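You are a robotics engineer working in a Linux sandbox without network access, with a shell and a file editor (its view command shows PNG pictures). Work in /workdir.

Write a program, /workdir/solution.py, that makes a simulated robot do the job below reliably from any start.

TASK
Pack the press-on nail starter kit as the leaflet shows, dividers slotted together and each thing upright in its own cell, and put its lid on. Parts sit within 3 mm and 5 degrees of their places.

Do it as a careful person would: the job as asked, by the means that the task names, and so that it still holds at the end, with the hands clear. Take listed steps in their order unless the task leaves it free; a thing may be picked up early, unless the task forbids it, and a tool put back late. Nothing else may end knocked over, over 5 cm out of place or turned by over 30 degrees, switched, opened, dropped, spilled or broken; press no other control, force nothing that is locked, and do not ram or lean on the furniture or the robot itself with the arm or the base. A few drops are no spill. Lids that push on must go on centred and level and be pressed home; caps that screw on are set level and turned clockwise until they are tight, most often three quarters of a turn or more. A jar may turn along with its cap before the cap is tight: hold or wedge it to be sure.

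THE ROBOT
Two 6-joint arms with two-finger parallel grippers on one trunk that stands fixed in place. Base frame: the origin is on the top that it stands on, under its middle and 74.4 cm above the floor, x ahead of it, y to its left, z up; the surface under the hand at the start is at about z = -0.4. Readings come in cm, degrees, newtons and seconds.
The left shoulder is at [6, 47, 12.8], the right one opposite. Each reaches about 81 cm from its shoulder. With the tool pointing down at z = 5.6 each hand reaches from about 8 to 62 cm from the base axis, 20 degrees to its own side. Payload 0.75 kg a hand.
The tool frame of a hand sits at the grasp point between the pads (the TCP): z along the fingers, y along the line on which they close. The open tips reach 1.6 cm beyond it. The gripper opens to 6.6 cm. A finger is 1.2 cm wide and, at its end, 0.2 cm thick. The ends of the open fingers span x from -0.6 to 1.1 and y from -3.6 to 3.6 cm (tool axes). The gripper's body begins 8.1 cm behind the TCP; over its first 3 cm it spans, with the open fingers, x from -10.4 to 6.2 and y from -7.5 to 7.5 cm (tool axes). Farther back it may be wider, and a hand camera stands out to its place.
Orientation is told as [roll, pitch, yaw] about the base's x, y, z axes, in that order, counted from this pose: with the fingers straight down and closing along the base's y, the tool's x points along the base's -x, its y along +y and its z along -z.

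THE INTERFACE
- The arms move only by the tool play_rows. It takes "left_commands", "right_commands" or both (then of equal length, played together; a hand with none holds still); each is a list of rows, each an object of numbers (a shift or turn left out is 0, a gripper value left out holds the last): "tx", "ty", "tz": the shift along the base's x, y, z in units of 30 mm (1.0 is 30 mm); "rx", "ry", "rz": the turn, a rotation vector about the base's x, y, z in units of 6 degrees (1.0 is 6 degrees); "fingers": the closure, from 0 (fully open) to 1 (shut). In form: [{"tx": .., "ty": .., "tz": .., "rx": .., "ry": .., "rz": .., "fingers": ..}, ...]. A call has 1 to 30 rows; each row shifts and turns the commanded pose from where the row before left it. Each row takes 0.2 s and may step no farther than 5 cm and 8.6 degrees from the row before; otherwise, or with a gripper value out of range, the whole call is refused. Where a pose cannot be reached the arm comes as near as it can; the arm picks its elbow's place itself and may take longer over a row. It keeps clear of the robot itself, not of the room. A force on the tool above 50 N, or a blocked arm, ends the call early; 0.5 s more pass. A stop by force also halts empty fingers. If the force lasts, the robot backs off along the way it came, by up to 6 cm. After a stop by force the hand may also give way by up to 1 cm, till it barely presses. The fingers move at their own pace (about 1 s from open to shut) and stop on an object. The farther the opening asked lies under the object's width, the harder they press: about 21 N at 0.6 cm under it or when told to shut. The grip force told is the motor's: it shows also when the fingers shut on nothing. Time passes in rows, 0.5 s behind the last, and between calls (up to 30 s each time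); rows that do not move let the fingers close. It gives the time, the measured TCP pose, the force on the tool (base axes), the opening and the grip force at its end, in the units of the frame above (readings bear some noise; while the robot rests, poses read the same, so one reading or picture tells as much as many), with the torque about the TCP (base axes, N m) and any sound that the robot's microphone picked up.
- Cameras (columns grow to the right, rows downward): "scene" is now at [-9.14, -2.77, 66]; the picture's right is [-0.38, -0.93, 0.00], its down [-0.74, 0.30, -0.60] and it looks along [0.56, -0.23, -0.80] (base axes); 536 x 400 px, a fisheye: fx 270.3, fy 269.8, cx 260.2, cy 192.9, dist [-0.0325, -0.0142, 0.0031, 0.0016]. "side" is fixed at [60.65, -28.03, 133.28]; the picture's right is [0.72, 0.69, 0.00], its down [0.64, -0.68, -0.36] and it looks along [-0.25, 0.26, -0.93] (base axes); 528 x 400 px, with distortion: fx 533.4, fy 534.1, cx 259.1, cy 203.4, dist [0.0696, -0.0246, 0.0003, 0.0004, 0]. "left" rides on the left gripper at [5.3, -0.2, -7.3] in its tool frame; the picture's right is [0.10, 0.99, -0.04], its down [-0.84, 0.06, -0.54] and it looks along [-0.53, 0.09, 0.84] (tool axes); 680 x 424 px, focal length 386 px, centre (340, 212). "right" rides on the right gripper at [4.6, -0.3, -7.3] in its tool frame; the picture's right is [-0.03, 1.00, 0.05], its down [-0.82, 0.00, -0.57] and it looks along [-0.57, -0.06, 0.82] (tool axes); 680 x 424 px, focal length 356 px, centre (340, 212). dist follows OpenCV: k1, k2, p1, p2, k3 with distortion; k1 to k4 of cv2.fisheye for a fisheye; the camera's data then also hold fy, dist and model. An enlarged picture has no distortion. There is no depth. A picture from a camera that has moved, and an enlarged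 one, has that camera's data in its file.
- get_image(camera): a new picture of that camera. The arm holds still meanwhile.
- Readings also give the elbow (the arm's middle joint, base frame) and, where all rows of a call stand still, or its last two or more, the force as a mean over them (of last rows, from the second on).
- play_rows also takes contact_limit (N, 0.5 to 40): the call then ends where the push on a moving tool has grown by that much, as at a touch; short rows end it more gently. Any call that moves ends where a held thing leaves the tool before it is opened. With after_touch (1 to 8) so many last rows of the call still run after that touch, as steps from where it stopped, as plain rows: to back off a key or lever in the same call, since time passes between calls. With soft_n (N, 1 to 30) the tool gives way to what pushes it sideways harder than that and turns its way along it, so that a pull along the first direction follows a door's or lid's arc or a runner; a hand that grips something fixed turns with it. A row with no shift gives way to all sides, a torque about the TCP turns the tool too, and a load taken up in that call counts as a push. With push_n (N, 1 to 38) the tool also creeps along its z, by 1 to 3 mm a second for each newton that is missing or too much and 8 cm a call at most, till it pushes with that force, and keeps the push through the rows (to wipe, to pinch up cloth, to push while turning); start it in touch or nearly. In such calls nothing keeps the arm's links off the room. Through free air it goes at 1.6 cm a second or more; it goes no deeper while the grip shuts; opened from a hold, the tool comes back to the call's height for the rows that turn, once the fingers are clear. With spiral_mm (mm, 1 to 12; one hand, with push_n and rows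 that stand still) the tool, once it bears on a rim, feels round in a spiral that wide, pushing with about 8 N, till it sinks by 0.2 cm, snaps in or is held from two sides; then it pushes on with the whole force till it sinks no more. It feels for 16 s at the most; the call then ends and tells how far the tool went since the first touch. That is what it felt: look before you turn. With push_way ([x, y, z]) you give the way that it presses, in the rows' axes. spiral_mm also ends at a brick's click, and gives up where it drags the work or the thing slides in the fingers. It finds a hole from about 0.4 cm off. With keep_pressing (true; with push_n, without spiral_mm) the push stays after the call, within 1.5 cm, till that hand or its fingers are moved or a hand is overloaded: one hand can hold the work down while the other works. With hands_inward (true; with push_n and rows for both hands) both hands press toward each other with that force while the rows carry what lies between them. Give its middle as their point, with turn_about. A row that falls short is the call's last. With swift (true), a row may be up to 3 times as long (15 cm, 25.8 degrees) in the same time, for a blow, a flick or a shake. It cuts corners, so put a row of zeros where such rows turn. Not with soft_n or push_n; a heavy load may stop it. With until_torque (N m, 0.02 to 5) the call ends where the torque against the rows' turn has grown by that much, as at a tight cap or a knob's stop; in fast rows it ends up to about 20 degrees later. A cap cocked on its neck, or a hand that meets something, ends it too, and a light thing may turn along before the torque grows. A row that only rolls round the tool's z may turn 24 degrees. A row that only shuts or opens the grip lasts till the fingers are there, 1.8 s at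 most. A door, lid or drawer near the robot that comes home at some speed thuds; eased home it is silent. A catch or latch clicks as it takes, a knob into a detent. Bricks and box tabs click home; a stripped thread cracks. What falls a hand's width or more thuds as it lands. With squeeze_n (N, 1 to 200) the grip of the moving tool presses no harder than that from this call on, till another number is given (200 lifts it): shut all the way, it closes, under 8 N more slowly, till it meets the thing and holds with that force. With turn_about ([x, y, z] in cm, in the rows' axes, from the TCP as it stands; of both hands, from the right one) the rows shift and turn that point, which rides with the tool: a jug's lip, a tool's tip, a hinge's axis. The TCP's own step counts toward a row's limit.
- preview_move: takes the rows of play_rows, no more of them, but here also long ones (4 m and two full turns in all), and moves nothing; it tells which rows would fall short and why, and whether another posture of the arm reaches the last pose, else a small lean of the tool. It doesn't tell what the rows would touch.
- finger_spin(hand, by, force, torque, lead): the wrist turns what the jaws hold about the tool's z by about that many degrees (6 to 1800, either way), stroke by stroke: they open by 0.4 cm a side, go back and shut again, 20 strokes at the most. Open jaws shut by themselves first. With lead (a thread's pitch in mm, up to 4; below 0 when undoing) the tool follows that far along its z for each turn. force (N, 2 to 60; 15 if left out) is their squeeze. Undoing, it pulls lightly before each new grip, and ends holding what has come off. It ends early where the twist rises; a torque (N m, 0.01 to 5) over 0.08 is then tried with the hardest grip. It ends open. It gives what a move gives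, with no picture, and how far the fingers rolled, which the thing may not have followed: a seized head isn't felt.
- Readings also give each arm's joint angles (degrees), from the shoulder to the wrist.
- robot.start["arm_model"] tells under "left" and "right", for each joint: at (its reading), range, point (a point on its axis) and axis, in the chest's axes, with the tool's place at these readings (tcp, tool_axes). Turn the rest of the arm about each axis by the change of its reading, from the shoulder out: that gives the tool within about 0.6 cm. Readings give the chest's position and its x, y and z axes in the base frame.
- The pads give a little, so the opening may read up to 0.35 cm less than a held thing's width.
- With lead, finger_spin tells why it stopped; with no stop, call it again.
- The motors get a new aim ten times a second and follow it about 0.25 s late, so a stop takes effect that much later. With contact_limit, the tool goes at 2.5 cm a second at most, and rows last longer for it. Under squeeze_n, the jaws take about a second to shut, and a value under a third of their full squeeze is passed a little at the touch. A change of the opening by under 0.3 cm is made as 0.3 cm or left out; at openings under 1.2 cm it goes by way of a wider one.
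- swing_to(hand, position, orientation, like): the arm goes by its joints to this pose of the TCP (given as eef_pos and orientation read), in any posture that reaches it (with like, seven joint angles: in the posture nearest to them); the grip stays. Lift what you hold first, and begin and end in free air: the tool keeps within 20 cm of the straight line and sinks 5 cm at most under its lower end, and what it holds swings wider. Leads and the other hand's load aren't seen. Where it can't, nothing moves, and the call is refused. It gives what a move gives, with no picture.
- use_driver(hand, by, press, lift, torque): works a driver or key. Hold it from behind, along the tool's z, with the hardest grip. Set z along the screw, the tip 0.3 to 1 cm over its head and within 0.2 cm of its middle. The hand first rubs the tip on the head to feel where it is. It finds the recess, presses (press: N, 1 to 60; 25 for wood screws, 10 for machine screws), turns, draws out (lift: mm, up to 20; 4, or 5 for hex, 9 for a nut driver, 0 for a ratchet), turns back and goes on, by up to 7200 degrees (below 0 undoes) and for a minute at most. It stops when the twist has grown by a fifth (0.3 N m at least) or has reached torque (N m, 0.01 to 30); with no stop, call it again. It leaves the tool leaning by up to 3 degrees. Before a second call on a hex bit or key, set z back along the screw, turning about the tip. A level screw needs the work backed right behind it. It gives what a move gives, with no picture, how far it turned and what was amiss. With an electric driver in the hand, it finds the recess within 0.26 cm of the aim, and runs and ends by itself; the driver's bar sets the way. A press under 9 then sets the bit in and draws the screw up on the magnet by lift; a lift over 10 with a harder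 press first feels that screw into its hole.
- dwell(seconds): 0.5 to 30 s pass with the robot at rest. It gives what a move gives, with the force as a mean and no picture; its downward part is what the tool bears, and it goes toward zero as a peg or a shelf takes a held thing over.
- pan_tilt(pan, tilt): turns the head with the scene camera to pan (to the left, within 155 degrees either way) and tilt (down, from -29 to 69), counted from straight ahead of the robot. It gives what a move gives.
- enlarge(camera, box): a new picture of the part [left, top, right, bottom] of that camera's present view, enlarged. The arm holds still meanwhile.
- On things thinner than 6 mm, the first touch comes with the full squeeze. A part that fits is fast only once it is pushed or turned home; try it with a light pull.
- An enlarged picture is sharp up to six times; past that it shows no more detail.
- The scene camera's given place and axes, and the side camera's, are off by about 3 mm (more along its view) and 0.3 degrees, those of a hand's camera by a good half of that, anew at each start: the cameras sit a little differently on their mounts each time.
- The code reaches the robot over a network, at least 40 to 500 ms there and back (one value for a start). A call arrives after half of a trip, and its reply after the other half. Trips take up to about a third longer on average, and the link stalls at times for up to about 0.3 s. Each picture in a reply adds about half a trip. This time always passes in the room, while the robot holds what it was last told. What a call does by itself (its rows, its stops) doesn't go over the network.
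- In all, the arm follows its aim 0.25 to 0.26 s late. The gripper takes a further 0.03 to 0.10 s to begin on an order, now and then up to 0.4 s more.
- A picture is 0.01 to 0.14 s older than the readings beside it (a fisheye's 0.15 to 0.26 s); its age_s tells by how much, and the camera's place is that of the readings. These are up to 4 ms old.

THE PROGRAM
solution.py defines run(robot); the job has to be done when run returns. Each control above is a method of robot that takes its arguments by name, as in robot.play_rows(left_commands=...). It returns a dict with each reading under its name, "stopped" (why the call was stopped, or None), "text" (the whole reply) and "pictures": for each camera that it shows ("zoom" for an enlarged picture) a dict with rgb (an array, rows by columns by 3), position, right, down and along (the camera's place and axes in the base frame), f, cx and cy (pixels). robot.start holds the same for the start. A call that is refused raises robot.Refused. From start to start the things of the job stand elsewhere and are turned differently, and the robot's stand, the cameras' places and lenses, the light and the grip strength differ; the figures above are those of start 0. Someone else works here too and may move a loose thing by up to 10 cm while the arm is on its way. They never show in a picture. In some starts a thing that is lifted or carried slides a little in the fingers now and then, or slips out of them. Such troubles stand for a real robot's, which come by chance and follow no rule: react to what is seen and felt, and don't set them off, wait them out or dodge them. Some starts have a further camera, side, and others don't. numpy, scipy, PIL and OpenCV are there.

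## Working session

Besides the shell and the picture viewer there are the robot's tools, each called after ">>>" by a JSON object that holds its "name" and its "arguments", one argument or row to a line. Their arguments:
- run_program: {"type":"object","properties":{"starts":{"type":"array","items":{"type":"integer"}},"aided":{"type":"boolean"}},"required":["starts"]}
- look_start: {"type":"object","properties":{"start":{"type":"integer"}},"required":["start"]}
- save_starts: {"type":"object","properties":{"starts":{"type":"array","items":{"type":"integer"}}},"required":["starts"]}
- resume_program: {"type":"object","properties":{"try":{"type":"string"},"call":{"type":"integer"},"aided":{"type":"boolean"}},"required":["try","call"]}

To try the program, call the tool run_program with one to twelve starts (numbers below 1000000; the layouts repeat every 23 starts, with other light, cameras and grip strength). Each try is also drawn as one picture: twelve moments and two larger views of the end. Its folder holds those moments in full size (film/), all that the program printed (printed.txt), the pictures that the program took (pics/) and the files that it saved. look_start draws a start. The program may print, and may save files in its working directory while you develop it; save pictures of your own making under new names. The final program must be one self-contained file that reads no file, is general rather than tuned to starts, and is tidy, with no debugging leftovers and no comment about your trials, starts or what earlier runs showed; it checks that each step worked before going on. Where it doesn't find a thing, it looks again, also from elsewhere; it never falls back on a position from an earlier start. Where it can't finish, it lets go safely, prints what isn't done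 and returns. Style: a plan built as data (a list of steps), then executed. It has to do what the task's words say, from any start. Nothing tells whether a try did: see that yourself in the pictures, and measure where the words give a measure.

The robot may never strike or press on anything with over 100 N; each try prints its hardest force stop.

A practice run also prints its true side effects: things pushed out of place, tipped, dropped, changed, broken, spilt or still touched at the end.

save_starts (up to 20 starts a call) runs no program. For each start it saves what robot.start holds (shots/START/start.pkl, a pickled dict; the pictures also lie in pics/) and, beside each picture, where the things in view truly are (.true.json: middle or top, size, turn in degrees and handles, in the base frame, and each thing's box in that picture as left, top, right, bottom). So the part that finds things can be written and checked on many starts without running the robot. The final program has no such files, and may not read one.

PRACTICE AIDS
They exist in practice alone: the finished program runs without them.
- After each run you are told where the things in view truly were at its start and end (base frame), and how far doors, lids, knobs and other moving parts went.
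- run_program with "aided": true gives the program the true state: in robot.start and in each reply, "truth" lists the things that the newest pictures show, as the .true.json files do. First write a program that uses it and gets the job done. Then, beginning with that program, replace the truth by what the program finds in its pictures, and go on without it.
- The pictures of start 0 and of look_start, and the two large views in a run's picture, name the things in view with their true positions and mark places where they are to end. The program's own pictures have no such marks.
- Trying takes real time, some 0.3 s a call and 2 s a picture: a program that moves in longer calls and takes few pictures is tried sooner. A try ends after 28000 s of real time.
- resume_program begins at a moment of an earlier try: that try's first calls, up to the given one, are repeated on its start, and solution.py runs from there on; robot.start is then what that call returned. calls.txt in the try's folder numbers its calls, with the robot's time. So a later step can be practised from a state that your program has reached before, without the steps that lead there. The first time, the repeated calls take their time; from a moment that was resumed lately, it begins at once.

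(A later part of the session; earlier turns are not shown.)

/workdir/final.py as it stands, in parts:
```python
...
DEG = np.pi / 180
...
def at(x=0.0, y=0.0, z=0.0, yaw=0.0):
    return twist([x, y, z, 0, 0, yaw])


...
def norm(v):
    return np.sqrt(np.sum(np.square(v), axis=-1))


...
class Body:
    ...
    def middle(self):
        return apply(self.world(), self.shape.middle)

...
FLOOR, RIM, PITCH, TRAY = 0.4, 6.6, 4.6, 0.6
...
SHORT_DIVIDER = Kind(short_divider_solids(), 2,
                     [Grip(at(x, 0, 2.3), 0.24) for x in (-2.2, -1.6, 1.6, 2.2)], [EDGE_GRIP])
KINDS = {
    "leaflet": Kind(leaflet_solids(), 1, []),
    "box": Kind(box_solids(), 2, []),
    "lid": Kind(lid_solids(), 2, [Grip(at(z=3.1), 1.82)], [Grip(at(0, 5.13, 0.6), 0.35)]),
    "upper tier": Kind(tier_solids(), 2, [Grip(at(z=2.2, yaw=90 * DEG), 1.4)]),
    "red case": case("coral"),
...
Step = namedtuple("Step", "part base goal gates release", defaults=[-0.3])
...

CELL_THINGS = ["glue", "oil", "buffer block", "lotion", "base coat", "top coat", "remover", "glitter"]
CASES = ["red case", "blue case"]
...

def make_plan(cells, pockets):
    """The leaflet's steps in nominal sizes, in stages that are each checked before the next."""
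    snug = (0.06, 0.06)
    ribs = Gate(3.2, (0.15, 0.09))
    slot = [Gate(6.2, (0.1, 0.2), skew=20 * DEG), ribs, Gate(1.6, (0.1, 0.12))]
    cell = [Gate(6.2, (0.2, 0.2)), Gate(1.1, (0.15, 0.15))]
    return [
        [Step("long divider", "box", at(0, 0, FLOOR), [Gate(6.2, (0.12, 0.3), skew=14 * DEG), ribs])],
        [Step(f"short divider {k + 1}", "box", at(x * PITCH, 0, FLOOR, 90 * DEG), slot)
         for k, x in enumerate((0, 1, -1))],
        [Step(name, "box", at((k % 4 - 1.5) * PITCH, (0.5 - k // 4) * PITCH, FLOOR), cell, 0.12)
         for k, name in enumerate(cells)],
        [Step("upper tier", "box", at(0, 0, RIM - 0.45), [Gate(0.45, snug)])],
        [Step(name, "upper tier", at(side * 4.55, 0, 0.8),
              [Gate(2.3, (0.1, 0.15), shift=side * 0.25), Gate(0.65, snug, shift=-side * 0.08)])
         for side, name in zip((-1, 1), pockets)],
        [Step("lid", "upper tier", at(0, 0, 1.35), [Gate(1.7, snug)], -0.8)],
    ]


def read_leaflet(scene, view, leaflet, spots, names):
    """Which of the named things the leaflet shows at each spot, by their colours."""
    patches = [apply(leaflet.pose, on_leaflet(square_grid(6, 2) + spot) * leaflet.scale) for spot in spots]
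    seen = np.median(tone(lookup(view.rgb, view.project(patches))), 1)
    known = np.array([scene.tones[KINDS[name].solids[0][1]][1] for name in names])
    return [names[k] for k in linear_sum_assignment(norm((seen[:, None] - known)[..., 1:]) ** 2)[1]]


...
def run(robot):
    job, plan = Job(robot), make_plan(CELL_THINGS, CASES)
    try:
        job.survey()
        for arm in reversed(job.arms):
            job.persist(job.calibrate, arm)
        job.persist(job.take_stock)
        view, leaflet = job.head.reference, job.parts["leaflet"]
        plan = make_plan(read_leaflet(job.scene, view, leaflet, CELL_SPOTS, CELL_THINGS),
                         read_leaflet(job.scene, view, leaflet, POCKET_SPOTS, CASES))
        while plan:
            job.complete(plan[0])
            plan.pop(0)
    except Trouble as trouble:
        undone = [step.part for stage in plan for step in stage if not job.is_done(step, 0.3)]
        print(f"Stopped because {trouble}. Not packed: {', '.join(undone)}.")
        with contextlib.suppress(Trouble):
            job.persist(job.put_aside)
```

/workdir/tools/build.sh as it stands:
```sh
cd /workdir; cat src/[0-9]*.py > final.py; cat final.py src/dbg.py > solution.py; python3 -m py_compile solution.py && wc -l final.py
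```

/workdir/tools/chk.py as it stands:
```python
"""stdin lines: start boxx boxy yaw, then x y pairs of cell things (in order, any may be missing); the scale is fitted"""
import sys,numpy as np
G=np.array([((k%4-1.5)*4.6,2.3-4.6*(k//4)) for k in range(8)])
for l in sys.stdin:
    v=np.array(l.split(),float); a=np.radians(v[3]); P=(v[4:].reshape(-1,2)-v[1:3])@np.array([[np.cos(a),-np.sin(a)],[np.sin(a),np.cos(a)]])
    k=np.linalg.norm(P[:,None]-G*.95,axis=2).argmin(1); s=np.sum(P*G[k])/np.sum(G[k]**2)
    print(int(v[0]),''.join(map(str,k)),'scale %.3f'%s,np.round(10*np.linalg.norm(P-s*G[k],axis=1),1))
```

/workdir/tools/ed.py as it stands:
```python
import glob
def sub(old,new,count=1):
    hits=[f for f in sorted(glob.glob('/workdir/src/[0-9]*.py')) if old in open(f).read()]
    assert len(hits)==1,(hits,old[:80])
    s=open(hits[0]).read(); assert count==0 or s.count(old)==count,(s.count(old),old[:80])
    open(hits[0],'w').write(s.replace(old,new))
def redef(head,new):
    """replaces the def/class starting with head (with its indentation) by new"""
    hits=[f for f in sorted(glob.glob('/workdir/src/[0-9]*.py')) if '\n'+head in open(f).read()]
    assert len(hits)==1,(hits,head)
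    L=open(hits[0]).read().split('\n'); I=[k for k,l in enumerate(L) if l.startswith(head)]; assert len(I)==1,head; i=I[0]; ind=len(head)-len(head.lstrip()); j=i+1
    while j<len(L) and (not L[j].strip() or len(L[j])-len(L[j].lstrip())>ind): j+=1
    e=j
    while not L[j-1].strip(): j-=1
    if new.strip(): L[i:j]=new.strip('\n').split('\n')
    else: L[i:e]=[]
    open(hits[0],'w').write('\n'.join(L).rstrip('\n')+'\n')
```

View /workdir/pics/m.png

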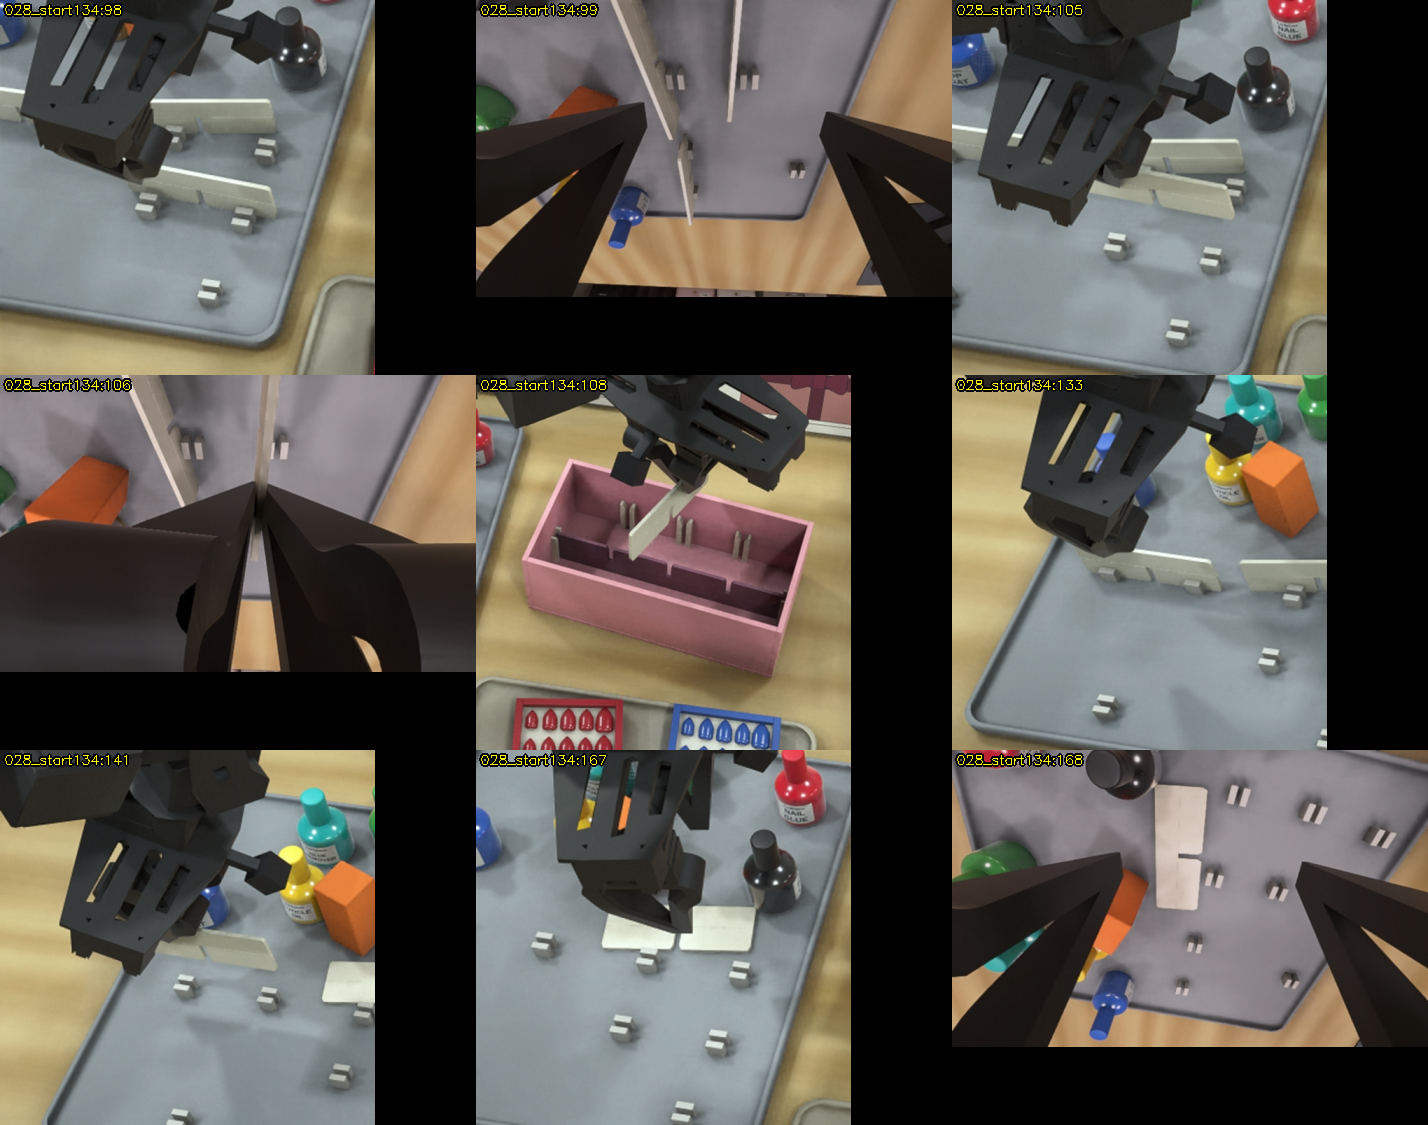

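```bash
cd /workdir && grep -n "short divider" src/[0-9]*.py; cd tools; PYTHONPATH=. python3 - <<'EOF'
from ed import *
sub('''CELL_THINGS = ["glue",''','''SHORT_DIVIDERS = [name for name, kind in KINDS.items() if kind is SHORT_DIVIDER]
CELL_THINGS = ["glue",''')
sub('def make_plan(cells, pockets):','def make_plan(dividers, cells, pockets):')
sub('''        [Step(f"short divider {k + 1}", "box", at(x * PITCH, 0, FLOOR, 90 * DEG), slot)
         for k, x in enumerate((0, 1, -1))],
''','''        [Step(name, "box", at(x * PITCH, 0, FLOOR, 90 * DEG), slot) for x, name in zip((0, 1, -1), dividers)],
''')
sub('make_plan(CELL_THINGS, CASES)','make_plan(SHORT_DIVIDERS, CELL_THINGS, CASES)')
sub('''        view, leaflet = job.head.reference, job.parts["leaflet"]
        plan = make_plan(read_leaflet(''','''        view, leaflet, box = job.head.reference, job.parts["leaflet"], job.parts["box"]
        plan = make_plan(sorted(SHORT_DIVIDERS, key=lambda name: norm(job.parts[name].middle() - box.middle())),
                         read_leaflet(''')
EOF
cd /workdir; sh tools/build.sh; tail -22 final.py
```

```text
src/20_shapes.py:131:    "short divider 1": SHORT_DIVIDER,
src/20_shapes.py:132:    "short divider 2": SHORT_DIVIDER,
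src/20_shapes.py:133:    "short divider 3": SHORT_DIVIDER,
src/50_job.py:27:        [Step(f"short divider {k + 1}", "box", at(x * PITCH, 0, FLOOR, 90 * DEG), slot)
2126 final.py
        raise Trouble(reason)


def run(robot):
    job, plan = Job(robot), make_plan(SHORT_DIVIDERS, CELL_THINGS, CASES)
    try:
        job.survey()
        for arm in reversed(job.arms):
            job.persist(job.calibrate, arm)
        job.persist(job.take_stock)
        view, leaflet, box = job.head.reference, job.parts["leaflet"], job.parts["box"]
        plan = make_plan(sorted(SHORT_DIVIDERS, key=lambda name: norm(job.parts[name].middle() - box.middle())),
                         read_leaflet(job.scene, view, leaflet, CELL_SPOTS, CELL_THINGS),
                         read_leaflet(job.scene, view, leaflet, POCKET_SPOTS, CASES))
        while plan:
            job.complete(plan[0])
            plan.pop(0)
    except Trouble as trouble:
        undone = [step.part for stage in plan for step in stage if not job.is_done(step, 0.3)]
        print(f"Stopped because {trouble}. Not packed: {', '.join(undone)}.")
        with contextlib.suppress(Trouble):
            job.persist(job.put_aside)
```

>>> {"name": "run_program", "arguments": {
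  "starts": [140,141,142,143,144,145,146,147,148,149]
}}

```text
start 140: the program ran to its end; ended at 1056 s after 731 calls; force stops 0; side effects: none; picture: runs/029_start140/film.png
truly, at the start (base frame, cm): starter kit box middle [34.3, -2.4, 2.7], turned -77.0 degrees; long divider middle [16.8, 17.9, 1.7], turned 102.0 degrees; short divider middle [22.1, 14.6, 1.7], turned 102.0 degrees; upper tier middle [30.1, -32.3, 1.7], turned 106.0 degrees; short divider middle [24.1, 26.7, 1.7], turned -78.0 degrees; short divider middle [26.5, 15.5, 1.7], turned 102.0 degrees; bow lid middle [43.1, -26.6, 2.0], turned -86.0 degrees; mini glue bottle middle [39.3, 15.3, 2.8], turned -78.0 degrees; mini oil bottle middle [31.6, 25.3, 2.8], turned -73.0 degrees; mini buffer block middle [33.9, 13.5, 2.8], turned -84.0 degrees; mini lotion bottle middle [35.5, 33.2, 2.8], turned -78.0 degrees; base coat bottle middle [37.0, 19.7, 2.8], turned 137.0 degrees; top coat bottle middle [29.1, 31.8, 2.8], turned -78.0 degrees; mini remover bottle middle [30.2, 20.1, 2.8], turned -7.0 degrees; glitter vial middle [48.7, 28.0, 2.2], turned 113.0 degrees; nail case middle [19.6, -1.7, 1.1], turned 101.0 degrees
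truly, at the end (base frame, cm): starter kit box middle [34.7, -2.7, 2.7], turned -78.0 degrees; long divider middle [34.7, -2.7, 1.5], turned 102.0 degrees; short divider middle [35.7, -7.0, 1.5], turned -168.0 degrees; upper tier middle [34.7, -2.8, 6.9], turned 102.0 degrees; short divider middle [33.9, 1.5, 1.5], turned -168.0 degrees; short divider middle [34.8, -2.8, 1.5], turned -168.0 degrees; bow lid middle [34.8, -2.8, 8.5], turned -78.0 degrees; mini glue bottle middle [35.6, 4.2, 2.6], turned -66.0 degrees; mini oil bottle middle [36.6, 0.0, 2.6], turned -76.0 degrees; mini buffer block middle [37.3, -4.4, 2.6], turned -77.0 degrees; mini lotion bottle middle [38.3, -8.6, 2.6], turned -155.0 degrees; base coat bottle middle [31.3, 3.3, 2.6], turned 149.0 degrees; top coat bottle middle [32.3, -1.0, 2.6], turned -65.0 degrees; mini remover bottle middle [33.2, -5.3, 2.6], turned 64.0 degrees; glitter vial middle [34.0, -9.7, 2.6], turned 139.0 degrees; nail case middle [33.9, 1.4, 7.1], turned -78.0 degrees
wall 1408 cpu 121

start 141: the program ran to its end; ended at 808 s after 675 calls; force stops 0; side effects: none; picture: runs/029_start141/film.png
truly, at the start (base frame, cm): starter kit box middle [30.6, -0.8, 2.7], turned -94.0 degrees; long divider middle [22.1, 22.9, 1.7], turned 88.0 degrees; short divider middle [25.2, 17.3, 1.7], turned -121.0 degrees; upper tier middle [36.6, -29.0, 1.7], turned 93.0 degrees; short divider middle [30.3, 28.1, 1.7], turned -94.0 degrees; short divider middle [30.3, 18.8, 1.7], turned 72.0 degrees; bow lid middle [23.9, -30.8, 2.0], turned 87.0 degrees; mini glue bottle middle [41.6, 13.3, 2.8], turned -94.0 degrees; mini oil bottle middle [37.9, 19.6, 2.8], turned 179.0 degrees; mini buffer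 block middle [34.2, 24.1, 2.8], turned 98.0 degrees; mini lotion bottle middle [42.7, 31.2, 2.8], turned -94.0 degrees; base coat bottle middle [51.1, 23.2, 2.2], turned 44.0 degrees; top coat bottle middle [36.4, 31.6, 2.8], turned -94.0 degrees; mini remover bottle middle [42.3, 25.2, 2.8], turned -94.0 degrees; glitter vial middle [36.5, 13.5, 2.8], turned -51.0 degrees; nail case middle [18.1, 3.0, 1.1], turned -87.0 degrees
truly, at the end (base frame, cm): starter kit box middle [31.2, -1.0, 2.7], turned -96.0 degrees; long divider middle [31.2, -1.0, 1.5], turned 84.0 degrees; short divider middle [31.2, -1.0, 1.5], turned 174.0 degrees; upper tier middle [31.2, -1.0, 6.8], turned 84.0 degrees; short divider middle [31.7, 3.2, 1.5], turned 175.0 degrees; short divider middle [30.8, -5.3, 1.5], turned -6.0 degrees; bow lid middle [31.2, -0.9, 8.4], turned -96.0 degrees; mini glue bottle middle [34.1, 5.2, 2.6], turned -101.0 degrees; mini oil bottle middle [33.5, 0.9, 2.6], turned 175.0 degrees; mini buffer block middle [33.1, -3.4, 2.6], turned 84.0 degrees; mini lotion bottle middle [32.8, -7.6, 2.6], turned -159.0 degrees; base coat bottle middle [29.8, 5.6, 2.6], turned -97.0 degrees; top coat bottle middle [29.4, 1.4, 2.6], turned -102.0 degrees; mini remover bottle middle [28.9, -2.9, 2.6], turned -100.0 degrees; glitter vial middle [28.4, -7.2, 2.6], turned 16.0 degrees; nail case middle [31.6, 3.1, 7.0], turned -96.0 degrees
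wall 1146 cpu 112

start 142: the program ran to its end; ended at 1035 s after 766 calls; force stops 0; side effects: none; picture: runs/029_start142/film.png
truly, at the start (base frame, cm): starter kit box middle [38.6, -7.6, 2.2], turned -89.0 degrees; long divider middle [25.4, 18.0, 1.2], turned 96.0 degrees; short divider middle [31.1, 12.6, 1.2], turned 104.0 degrees; upper tier middle [49.2, -32.9, 1.2], turned 106.0 degrees; short divider middle [33.0, 24.2, 1.2], turned -84.0 degrees; short divider middle [34.1, 12.9, 1.2], turned 96.0 degrees; bow lid middle [36.3, -38.7, 1.5], turned 92.0 degrees; mini glue bottle middle [46.7, 11.3, 2.3], turned -84.0 degrees; mini oil bottle middle [38.3, 9.7, 2.3], turned -176.0 degrees; mini buffer block middle [38.2, 19.2, 2.3], turned 51.0 degrees; mini lotion bottle middle [44.9, 29.3, 2.3], turned -84.0 degrees; base coat bottle middle [58.0, 20.2, 1.7], turned -176.0 degrees; top coat bottle middle [38.5, 28.6, 2.3], turned -84.0 degrees; mini remover bottle middle [45.5, 23.3, 2.3], turned -84.0 degrees; glitter vial middle [47.1, 17.2, 2.3], turned 93.0 degrees; nail case middle [24.5, -13.4, 0.6], turned 74.0 degrees
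truly, at the end (base frame, cm): starter kit box middle [38.9, -7.7, 2.2], turned -89.0 degrees; long divider middle [38.9, -7.6, 1.0], turned 91.0 degrees; short divider middle [39.0, -12.0, 1.0], turned -179.0 degrees; upper tier middle [38.9, -7.6, 6.3], turned 90.0 degrees; short divider middle [38.9, -3.4, 1.0], turned -179.0 degrees; short divider middle [38.9, -7.7, 1.0], turned 0.0 degrees; bow lid middle [38.9, -7.7, 7.9], turned 90.0 degrees; mini glue bottle middle [40.9, -1.1, 2.1], turned -174.0 degrees; mini oil bottle middle [41.1, -5.5, 2.1], turned 140.0 degrees; mini buffer block middle [41.0, -9.9, 2.1], turned 91.0 degrees; mini lotion bottle middle [41.3, -14.3, 2.1], turned -128.0 degrees; base coat bottle middle [36.8, -1.1, 2.1], turned -99.0 degrees; top coat bottle middle [36.7, -5.4, 2.1], turned -8.0 degrees; mini remover bottle middle [36.8, -9.9, 2.1], turned -38.0 degrees; glitter vial middle [36.8, -14.0, 2.1], turned 140.0 degrees; nail case middle [38.9, -3.3, 6.5], turned -90.0 degrees
wall 1426 cpu 154

start 143: the program ran to its end; ended at 806 s after 613 calls; force stops 0; side effects: none; picture: runs/029_start143/film.png
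truly, at the start (base frame, cm): starter kit box middle [28.4, -2.6, 2.5], turned -96.0 degrees; long divider middle [13.5, 17.8, 1.4], turned 92.0 degrees; short divider middle [18.8, 16.4, 1.4], turned 136.0 degrees; upper tier middle [38.2, -27.1, 1.3], turned 96.0 degrees; short divider middle [22.4, 27.4, 1.4], turned -85.0 degrees; short divider middle [23.5, 15.6, 1.4], turned 95.0 degrees; bow lid middle [25.1, -28.3, 1.7], turned -75.0 degrees; mini glue bottle middle [36.7, 13.7, 2.5], turned -85.0 degrees; mini oil bottle middle [28.9, 25.7, 2.5], turned -85.0 degrees; mini buffer block middle [36.1, 21.5, 2.5], turned 166.0 degrees; mini lotion bottle middle [44.1, 22.3, 1.9], turned -118.0 degrees; base coat bottle middle [28.9, 13.2, 2.5], turned -31.0 degrees; top coat bottle middle [28.3, 32.0, 2.5], turned -85.0 degrees; mini remover bottle middle [35.6, 26.3, 2.5], turned -85.0 degrees; glitter vial middle [27.5, 17.6, 2.5], turned -161.0 degrees; nail case middle [15.5, -9.0, 0.7], turned 102.0 degrees
truly, at the end (base frame, cm): starter kit box middle [28.2, -2.6, 2.5], turned -96.0 degrees; long divider middle [28.2, -2.6, 1.2], turned 84.0 degrees; short divider middle [27.7, -7.1, 1.2], turned 174.0 degrees; upper tier middle [28.2, -2.6, 6.8], turned 84.0 degrees; short divider middle [28.6, 1.9, 1.2], turned 174.0 degrees; short divider middle [28.2, -2.7, 1.2], turned -6.0 degrees; bow lid middle [28.2, -2.5, 8.4], turned 84.0 degrees; mini glue bottle middle [31.3, 3.9, 2.3], turned -90.0 degrees; mini oil bottle middle [30.7, -0.6, 2.3], turned -90.0 degrees; mini buffer block middle [30.2, -5.2, 2.3], turned 84.0 degrees; mini lotion bottle middle [29.7, -9.6, 2.3], turned -168.0 degrees; base coat bottle middle [26.8, 4.3, 2.3],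 turned -82.0 degrees; top coat bottle middle [26.3, -0.1, 2.3], turned -93.0 degrees; mini remover bottle middle [25.8, -4.7, 2.3], turned -89.0 degrees; glitter vial middle [25.2, -9.2, 2.3], turned -106.0 degrees; nail case middle [28.7, 2.0, 7.0], turned -96.0 degrees
wall 1114 cpu 98

start 144: the program ran to its end; ended at 876 s after 697 calls; force stops 0; side effects: none; picture: runs/029_start144/film.png
truly, at the start (base frame, cm): starter kit box middle [32.6, -4.4, 2.2], turned -92.0 degrees; long divider middle [18.3, 21.2, 1.2], turned 90.0 degrees; short divider middle [22.8, 16.9, 1.2], turned 90.0 degrees; upper tier middle [35.3, -28.2, 1.2], turned 89.0 degrees; short divider middle [27.3, 28.3, 1.2], turned -90.0 degrees; short divider middle [27.2, 16.9, 1.2], turned 90.0 degrees; bow lid middle [22.8, -28.4, 1.6], turned 97.0 degrees; mini glue bottle middle [39.7, 13.9, 2.3], turned -90.0 degrees; mini oil bottle middle [34.0, 25.4, 2.3], turned -101.0 degrees; mini buffer block middle [32.1, 14.8, 2.3], turned 84.0 degrees; mini lotion bottle middle [39.8, 32.2, 2.3], turned -90.0 degrees; base coat bottle middle [33.5, 19.0, 2.3], turned 32.0 degrees; top coat bottle middle [33.3, 32.2, 2.3], turned -90.0 degrees; mini remover bottle middle [47.8, 24.6, 1.7], turned -155.0 degrees; glitter vial middle [40.0, 19.0, 2.3], turned 179.0 degrees; nail case middle [16.6, 3.4, 0.6], turned 85.0 degrees
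truly, at the end (base frame, cm): starter kit box middle [32.3, -4.7, 2.2], turned -93.0 degrees; long divider middle [32.3, -4.7, 1.0], turned 87.0 degrees; short divider middle [32.0, -9.1, 1.0], turned -3.0 degrees; upper tier middle [32.3, -4.7, 6.4], turned 87.0 degrees; short divider middle [32.6, -0.4, 1.0], turned 177.0 degrees; short divider middle [32.2, -4.7, 1.0], turned -3.0 degrees; bow lid middle [32.2, -4.7, 8.0], turned 87.0 degrees; mini glue bottle middle [34.8, 1.9, 2.1], turned -3.0 degrees; mini oil bottle middle [34.6, -2.6, 2.1], turned -119.0 degrees; mini buffer block middle [34.2, -7.0, 2.1], turned 87.0 degrees; mini lotion bottle middle [34.3, -11.4, 2.1], turned 177.0 degrees; base coat bottle middle [30.5, 1.9, 2.1], turned 29.0 degrees; top coat bottle middle [30.3, -2.4, 2.1], turned -95.0 degrees; mini remover bottle middle [30.0, -6.7, 2.1], turned -156.0 degrees; glitter vial middle [29.6, -11.0, 2.1], turned -168.0 degrees; nail case middle [32.5, -0.3, 6.6], turned -93.0 degrees
wall 1212 cpu 114

start 145: the program ran to its end; ended at 772 s after 599 calls; force stops 0; side effects: none; picture: runs/029_start145/film.png
truly, at the start (base frame, cm): starter kit box middle [34.1, 4.7, 2.4], turned -93.0 degrees; long divider middle [22.9, 27.4, 1.4], turned 87.0 degrees; short divider middle [27.6, 22.7, 1.4], turned 95.0 degrees; upper tier middle [41.4, -20.9, 1.3], turned 84.0 degrees; short divider middle [31.0, 33.8, 1.4], turned -91.0 degrees; short divider middle [32.2, 22.4, 1.4], turned 84.0 degrees; bow lid middle [26.4, -21.4, 1.7], turned 88.0 degrees; mini glue bottle middle [40.8, 19.8, 2.5], turned -90.0 degrees; mini oil bottle middle [36.9, 31.5, 2.5], turned -91.0 degrees; mini buffer block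 middle [36.6, 19.4, 2.5], turned 89.0 degrees; mini lotion bottle middle [43.5, 37.4, 2.5], turned -91.0 degrees; base coat bottle middle [43.2, 30.6, 2.5], turned -67.0 degrees; top coat bottle middle [37.1, 37.5, 2.5], turned -91.0 degrees; mini remover bottle middle [38.2, 23.9, 2.5], turned -56.0 degrees; glitter vial middle [53.1, 27.6, 1.9], turned 72.0 degrees; nail case middle [21.4, 10.7, 0.8], turned 92.0 degrees
truly, at the end (base frame, cm): starter kit box middle [34.9, 4.6, 2.4], turned -92.0 degrees; long divider middle [34.9, 4.6, 1.2], turned 88.0 degrees; short divider middle [34.7, 0.3, 1.2], turned -2.0 degrees; upper tier middle [34.8, 4.7, 6.5], turned 88.0 degrees; short divider middle [35.0, 9.0, 1.2], turned 178.0 degrees; short divider middle [34.9, 4.6, 1.2], turned -2.0 degrees; bow lid middle [34.8, 4.6, 8.1], turned -92.0 degrees; mini glue bottle middle [37.4, 11.1, 2.3], turned -92.0 degrees; mini oil bottle middle [37.2, 6.8, 2.3], turned -94.0 degrees; mini buffer block middle [37.0, 2.4, 2.3], turned 87.0 degrees; mini lotion bottle middle [36.9, -2.0, 2.3], turned -154.0 degrees; base coat bottle middle [33.0, 11.2, 2.3], turned -114.0 degrees; top coat bottle middle [32.9, 7.0, 2.3], turned -94.0 degrees; mini remover bottle middle [32.8, 2.6, 2.3], turned -61.0 degrees; glitter vial middle [32.4, -1.8, 2.3], turned 54.0 degrees; nail case middle [35.0, 8.9, 6.7], turned -92.0 degrees
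wall 1101 cpu 110

start 146: the program ran to its end; ended at 986 s after 762 calls; force stops 0; side effects: none; picture: runs/029_start146/film.png
truly, at the start (base frame, cm): starter kit box middle [35.7, -9.5, 2.5], turned -107.0 degrees; long divider middle [21.5, 15.4, 1.4], turned 93.0 degrees; short divider middle [25.8, 10.0, 1.4], turned 67.0 degrees; upper tier middle [42.4, -37.0, 1.4], turned -70.0 degrees; short divider middle [30.2, 23.2, 1.4], turned -87.0 degrees; short divider middle [30.9, 11.6, 1.4], turned 93.0 degrees; bow lid middle [28.7, -37.5, 1.8], turned 96.0 degrees; mini glue bottle middle [43.8, 9.3, 2.6], turned -87.0 degrees; mini oil bottle middle [36.4, 21.3, 2.6], turned -87.0 degrees; mini buffer block middle [33.9, 15.9, 2.6], turned -41.0 degrees; mini lotion bottle middle [42.6, 27.9, 2.6], turned -87.0 degrees; base coat bottle middle [37.6, 11.3, 2.6], turned -63.0 degrees; top coat bottle middle [36.0, 27.5, 2.6], turned -87.0 degrees; mini remover bottle middle [56.0, 18.7, 2.0], turned -137.0 degrees; glitter vial middle [42.0, 20.8, 2.6], turned -138.0 degrees; nail case middle [20.5, -3.2, 0.9], turned -92.0 degrees
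truly, at the end (base frame, cm): starter kit box middle [35.6, -9.6, 2.5], turned -108.0 degrees; long divider middle [35.6, -9.6, 1.3], turned 72.0 degrees; short divider middle [34.3, -13.8, 1.3], turned -18.0 degrees; upper tier middle [35.6, -9.5, 6.7], turned -108.0 degrees; short divider middle [37.0, -5.4, 1.3], turned -18.0 degrees; short divider middle [35.7, -9.5, 1.3], turned -18.0 degrees; bow lid middle [35.6, -9.5, 8.4], turned -108.0 degrees; mini glue bottle middle [39.8, -4.0, 2.4], turned -89.0 degrees; mini oil bottle middle [38.4, -8.1, 2.4], turned -147.0 degrees; mini buffer block middle [37.0, -12.4, 2.4], turned -18.0 degrees; mini lotion bottle middle [35.7, -16.6, 2.4], turned -150.0 degrees; base coat bottle middle [35.7, -2.5, 2.4], turned -82.0 degrees; top coat bottle middle [34.2, -6.7, 2.4], turned -117.0 degrees; mini remover bottle middle [33.0, -11.0, 2.4], turned -49.0 degrees; glitter vial middle [31.4, -15.2, 2.4], turned -111.0 degrees; nail case middle [37.0, -5.3, 6.9], turned -109.0 degrees
wall 1368 cpu 143

start 147: the program ran to its end; ended at 864 s after 709 calls; force stops 0; side effects: none; picture: runs/029_start147/film.png
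truly, at the start (base frame, cm): starter kit box middle [29.6, -2.6, 2.4], turned -106.0 degrees; long divider middle [21.3, 25.4, 1.4], turned 77.0 degrees; short divider middle [24.7, 20.3, 1.4], turned 77.0 degrees; upper tier middle [26.3, -27.3, 1.4], turned -95.0 degrees; short divider middle [31.5, 30.3, 1.4], turned -103.0 degrees; short divider middle [29.0, 19.3, 1.4], turned 77.0 degrees; bow lid middle [13.7, -24.9, 1.7], turned 84.0 degrees; mini glue bottle middle [40.4, 13.7, 2.5], turned -103.0 degrees; mini oil bottle middle [35.3, 26.4, 2.5], turned -94.0 degrees; mini buffer block middle [34.3, 14.0, 2.5], turned 94.0 degrees; mini lotion bottle middle [44.4, 31.4, 2.5], turned -103.0 degrees; base coat bottle middle [37.5, 20.2, 2.5], turned 107.0 degrees; top coat bottle middle [38.1, 32.8, 2.5], turned -103.0 degrees; mini remover bottle middle [43.1, 25.5, 2.5], turned -103.0 degrees; glitter vial middle [49.8, 21.1, 1.9], turned -106.0 degrees; nail case middle [13.7, 6.5, 0.8], turned -102.0 degrees
truly, at the end (base frame, cm): starter kit box middle [30.0, -2.6, 2.4], turned -106.0 degrees; long divider middle [30.0, -2.6, 1.2], turned 74.0 degrees; short divider middle [28.9, -6.8, 1.2], turned -16.0 degrees; upper tier middle [30.0, -2.6, 6.5], turned -106.0 degrees; short divider middle [31.2, 1.5, 1.2], turned 164.0 degrees; short divider middle [30.1, -2.6, 1.2], turned -16.0 degrees; bow lid middle [30.0, -2.5, 8.1], turned -106.0 degrees; mini oil bottle middle [32.8, -1.2, 2.3], turned -110.0 degrees; mini buffer block middle [31.4, -5.2, 2.3], turned 74.0 degrees; mini lotion bottle middle [30.4, -9.6, 2.3], turned -178.0 degrees; top coat bottle middle [28.7, 0.1, 2.3], turned -103.0 degrees; mini remover bottle middle [27.4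, -4.0, 2.3], turned -118.0 degrees; glitter vial middle [26.1, -8.2, 2.3], turned -107.0 degrees; nail case middle [31.3, 1.4, 6.7], turned -106.0 degrees; nail case middle [28.9, -6.6, 6.7], turned -106.0 degrees; kit tops tray middle [21.0, -25.6, -0.1], turned -100.0 degrees
wall 1292 cpu 141

start 148: the program ran to its end; ended at 856 s after 601 calls; force stops 0; side effects: none; picture: runs/029_start148/film.png
truly, at the start (base frame, cm): starter kit box middle [32.8, 3.3, 2.5], turned -85.0 degrees; long divider middle [20.5, 27.0, 1.4], turned 90.0 degrees; short divider middle [25.0, 22.7, 1.4], turned 89.0 degrees; upper tier middle [25.8, -21.0, 1.4], turned -92.0 degrees; short divider middle [29.5, 34.2, 1.4], turned -90.0 degrees; short divider middle [30.9, 22.9, 1.4], turned 94.0 degrees; bow lid middle [39.4, -20.6, 1.8], turned -88.0 degrees; mini glue bottle middle [42.1, 19.7, 2.5], turned -90.0 degrees; mini oil bottle middle [35.5, 32.0, 2.5], turned -90.0 degrees; mini buffer block middle [34.4, 20.1, 2.5], turned -35.0 degrees; mini lotion bottle middle [42.1, 38.2, 2.5], turned -90.0 degrees; base coat bottle middle [40.3, 26.1, 2.5], turned -27.0 degrees; top coat bottle middle [35.5, 38.2, 2.5], turned -90.0 degrees; mini remover bottle middle [35.7, 26.5, 2.5], turned -28.0 degrees; glitter vial middle [51.9, 27.6, 1.9], turned -105.0 degrees; nail case middle [17.9, -2.2, 0.8], turned 90.0 degrees
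truly, at the end (base frame, cm): starter kit box middle [33.1, 3.1, 2.5], turned -86.0 degrees; long divider middle [33.1, 3.1, 1.2], turned 94.0 degrees; short divider middle [33.4, -1.3, 1.2], turned 4.0 degrees; upper tier middle [33.1, 3.2, 6.6], turned -86.0 degrees; short divider middle [32.8, 7.5, 1.2], turned -176.0 degrees; short divider middle [33.1, 3.1, 1.2], turned 4.0 degrees; bow lid middle [33.2, 3.2, 8.3], turned -86.0 degrees; mini glue bottle middle [35.0, 9.8, 2.3], turned -86.0 degrees; mini oil bottle middle [35.1, 5.5, 2.3], turned -88.0 degrees; mini buffer block middle [35.3, 1.1, 2.3], turned 4.0 degrees; base coat bottle middle [30.5, 9.6, 2.3], turned -68.0 degrees; top coat bottle middle [30.8, 5.2, 2.3], turned -87.0 degrees; mini remover bottle middle [31.2, 0.8, 2.3], turned -8.0 degrees; glitter vial middle [31.3, -3.7, 2.3], turned -132.0 degrees; nail case middle [32.8, 7.4, 6.8], turned -86.0 degrees; nail case middle [33.5, -1.2, 6.8], turned -86.0 degrees
wall 1175 cpu 105

start 149: the program ran to its end; ended at 843 s after 643 calls; force stops 0; side effects: none; picture: runs/029_start149/film.png
truly, at the start (base frame, cm): starter kit box middle [31.9, -3.1, 2.7], turned -79.0 degrees; long divider middle [15.3, 15.1, 1.6], turned 104.0 degrees; short divider middle [21.0, 13.1, 1.6], turned 104.0 degrees; upper tier middle [44.9, -27.5, 1.7], turned 102.0 degrees; short divider middle [22.1, 23.9, 1.6], turned -76.0 degrees; short divider middle [23.1, 14.7, 1.6], turned 117.0 degrees; bow lid middle [33.9, -29.4, 2.0], turned 102.0 degrees; mini glue bottle middle [37.2, 13.2, 2.7], turned -76.0 degrees; mini oil bottle middle [35.0, 17.9, 2.7], turned -18.0 degrees; mini buffer block middle [29.3, 22.6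, 2.7], turned -173.0 degrees; mini lotion bottle middle [33.0, 30.4, 2.7], turned -76.0 degrees; base coat bottle middle [47.8, 26.3, 2.2], turned 140.0 degrees; top coat bottle middle [26.9, 29.0, 2.7], turned -76.0 degrees; mini remover bottle middle [34.9, 24.5, 2.7], turned -38.0 degrees; glitter vial middle [30.9, 13.8, 2.7], turned 131.0 degrees; nail case middle [22.2, -13.7, 1.1], turned 114.0 degrees
truly, at the end (base frame, cm): starter kit box middle [32.5, -3.0, 2.7], turned -80.0 degrees; long divider middle [32.5, -3.0, 1.5], turned 100.0 degrees; short divider middle [32.6, -3.0, 1.5], turned -170.0 degrees; upper tier middle [32.6, -3.1, 6.7], turned 100.0 degrees; short divider middle [31.8, 1.1, 1.5], turned -170.0 degrees; short divider middle [33.3, -7.2, 1.5], turned -170.0 degrees; bow lid middle [32.7, -3.1, 8.3], turned 100.0 degrees; mini glue bottle middle [33.7, 3.7, 2.5], turned -66.0 degrees; mini oil bottle middle [34.2, -0.5, 2.5], turned -24.0 degrees; mini buffer block middle [35.0, -4.7, 2.5], turned -170.0 degrees; mini lotion bottle middle [35.7, -8.9, 2.5], turned -126.0 degrees; base coat bottle middle [29.4, 2.8, 2.5], turned 45.0 degrees; top coat bottle middle [30.2, -1.3, 2.5], turned -66.0 degrees; mini remover bottle middle [30.9, -5.5, 2.5], turned 32.0 degrees; glitter vial middle [31.7, -9.7, 2.5], turned -160.0 degrees; nail case middle [32.0, 1.1, 6.9], turned -80.0 degrees
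wall 1171 cpu 108
```

```bash
cd /workdir && python3 tools/chk.py <<'EOF'
140 34.7 -2.7 -78 35.6 4.2 36.6 0.0 37.3 -4.4 38.3 -8.6 31.3 3.3 32.3 -1.0 33.2 -5.3 34.0 -9.7
141 31.2 -1.0 -96 34.1 5.2 33.5 0.9 33.1 -3.4 32.8 -7.6 29.8 5.6 29.4 1.4 28.9 -2.9 28.4 -7.2
142 38.9 -7.7 -89.4 40.9 -1.1 41.1 -5.5 41.0 -9.9 41.3 -14.3 36.8 -1.1 36.7 -5.4 36.8 -9.9 36.8 -14.0
143 28.2 -2.6 -96 31.3 3.9 30.7 -0.6 30.2 -5.2 29.7 -9.6 26.8 4.3 26.3 -0.1 25.8 -4.7 25.2 -9.2
144 32.3 -4.7 -93 34.8 1.9 34.6 -2.6 34.2 -7.0 34.3 -11.4 30.5 1.9 30.3 -2.4 30.0 -6.7 29.6 -11.0
145 34.9 4.6 -92 37.4 11.1 37.2 6.8 37.0 2.4 36.9 -2.0 33.0 11.2 32.9 7.0 32.8 2.6 32.4 -1.8
146 35.6 -9.6 -108 39.8 -4.0 38.4 -8.1 37.0 -12.4 35.7 -16.6 35.7 -2.5 34.2 -6.7 33.0 -11.0 31.4 -15.2
147 30.0 -2.6 -106 32.8 -1.2 31.4 -5.2 30.4 -9.6 28.7 0.1 27.4 -4.0 26.1 -8.2
148 33.1 3.1 -86 35.0 9.8 35.1 5.5 35.3 1.1 30.5 9.6 30.8 5.2 31.2 0.8 31.3 -3.7
149 32.5 -3.0 -80 33.7 3.7 34.2 -0.5 35.0 -4.7 35.7 -8.9 29.4 2.8 30.2 -1.3 30.9 -5.5 31.7 -9.7
EOF
for d in runs/029_*; do echo "== $d $(cat $d/printed.txt | tr '\n' ' ') steps $(grep -c STEP $d/trace.txt)"; grep -E "TROUBLE|HUNT|CRASH|SLIDE|SOUND|STOPPED" $d/trace.txt | cut -c1-110; done; grep STOCK runs/029_start14[78]/trace.txt | grep glu | cut -c1-330
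```

```text
140 01234567 scale 0.954 [1.2 2.3 0.1 1.2 1.2 2.  1.9 1.3]
141 01234567 scale 0.933 [1.  0.6 0.4 1.4 0.7 1.2 0.6 0.2]
142 01234567 scale 0.946 [1.2 0.5 1.1 1.8 1.7 1.5 0.5 2.5]
143 01234567 scale 0.985 [1.4 0.2 1.1 0.4 1.7 1.2 1.2 0.9]
144 01234567 scale 0.951 [1.7 0.3 1.7 1.6 0.8 0.7 0.7 2.2]
145 01234567 scale 0.947 [1.  1.1 0.5 0.5 0.5 1.8 1.8 1.1]
146 01234567 scale 0.965 [0.6 0.8 0.2 0.5 1.7 1.1 2.  0.6]
147 123567 scale 0.943 [1.5 1.2 1.8 1.9 1.2 0.6]
148 0124567 scale 0.957 [1.7 0.7 1.6 0.9 0.8 1.5 0.9]
149 01234567 scale 0.921 [2.3 0.5 0.5 0.2 1.3 1.5 1.3 2. ]
== runs/029_start140 wall 1408 cpu 121  steps 20
== runs/029_start141 wall 1146 cpu 112  steps 18
374 TROUBLE the fingers did not get the top coat
395 HUNT top 4 p58 [42.0, 29.5, 2.5] tilt 0
== runs/029_start142 wall 1426 cpu 154  steps 21
194 TROUBLE the short divider 2 is not where it was
== runs/029_start143 wall 1114 cpu 98  steps 16
== runs/029_start144 wall 1212 cpu 114  steps 18
== runs/029_start145 wall 1101 cpu 110  steps 16
== runs/029_start146 wall 1368 cpu 143  steps 21
== runs/029_start147 wall 1292 cpu 141  steps 18
540 TROUBLE the upper tier does not go in
656 TROUBLE the hand camera does not show the lid
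== runs/029_start148 wall 1175 cpu 105  steps 16
== runs/029_start149 wall 1171 cpu 108  steps 17
runs/029_start147/trace.txt:475 STOCK missing [] moved [] glu[1 2 0|0 0 0]p0 oil[0 1 0|0 0 0]p0 buf[0 -1 0|0 0 0]p0 lot[1 1 0|0 0 0]p0 bas[0 1 0|0 0 0]p0 top[-1 1 0|0 0 0]p0 rem[-1 1 0|0 0 0]p0 gli[-1 0 0|0 0 0]p0
runs/029_start148/trace.txt:459 STOCK missing [] moved [] glu[1 1 0|0 0 0]p0 oil[0 0 0|0 0 0]p0 buf[-1 -1 0|0 0 0]p0 lot[1 0 0|0 0 0]p0 bas[0 1 0|0 0 0]p0 top[0 1 0|0 0 0]p0 rem[0 2 0|0 0 0]p0 gli[0 0 0|0 0 0]p0
```

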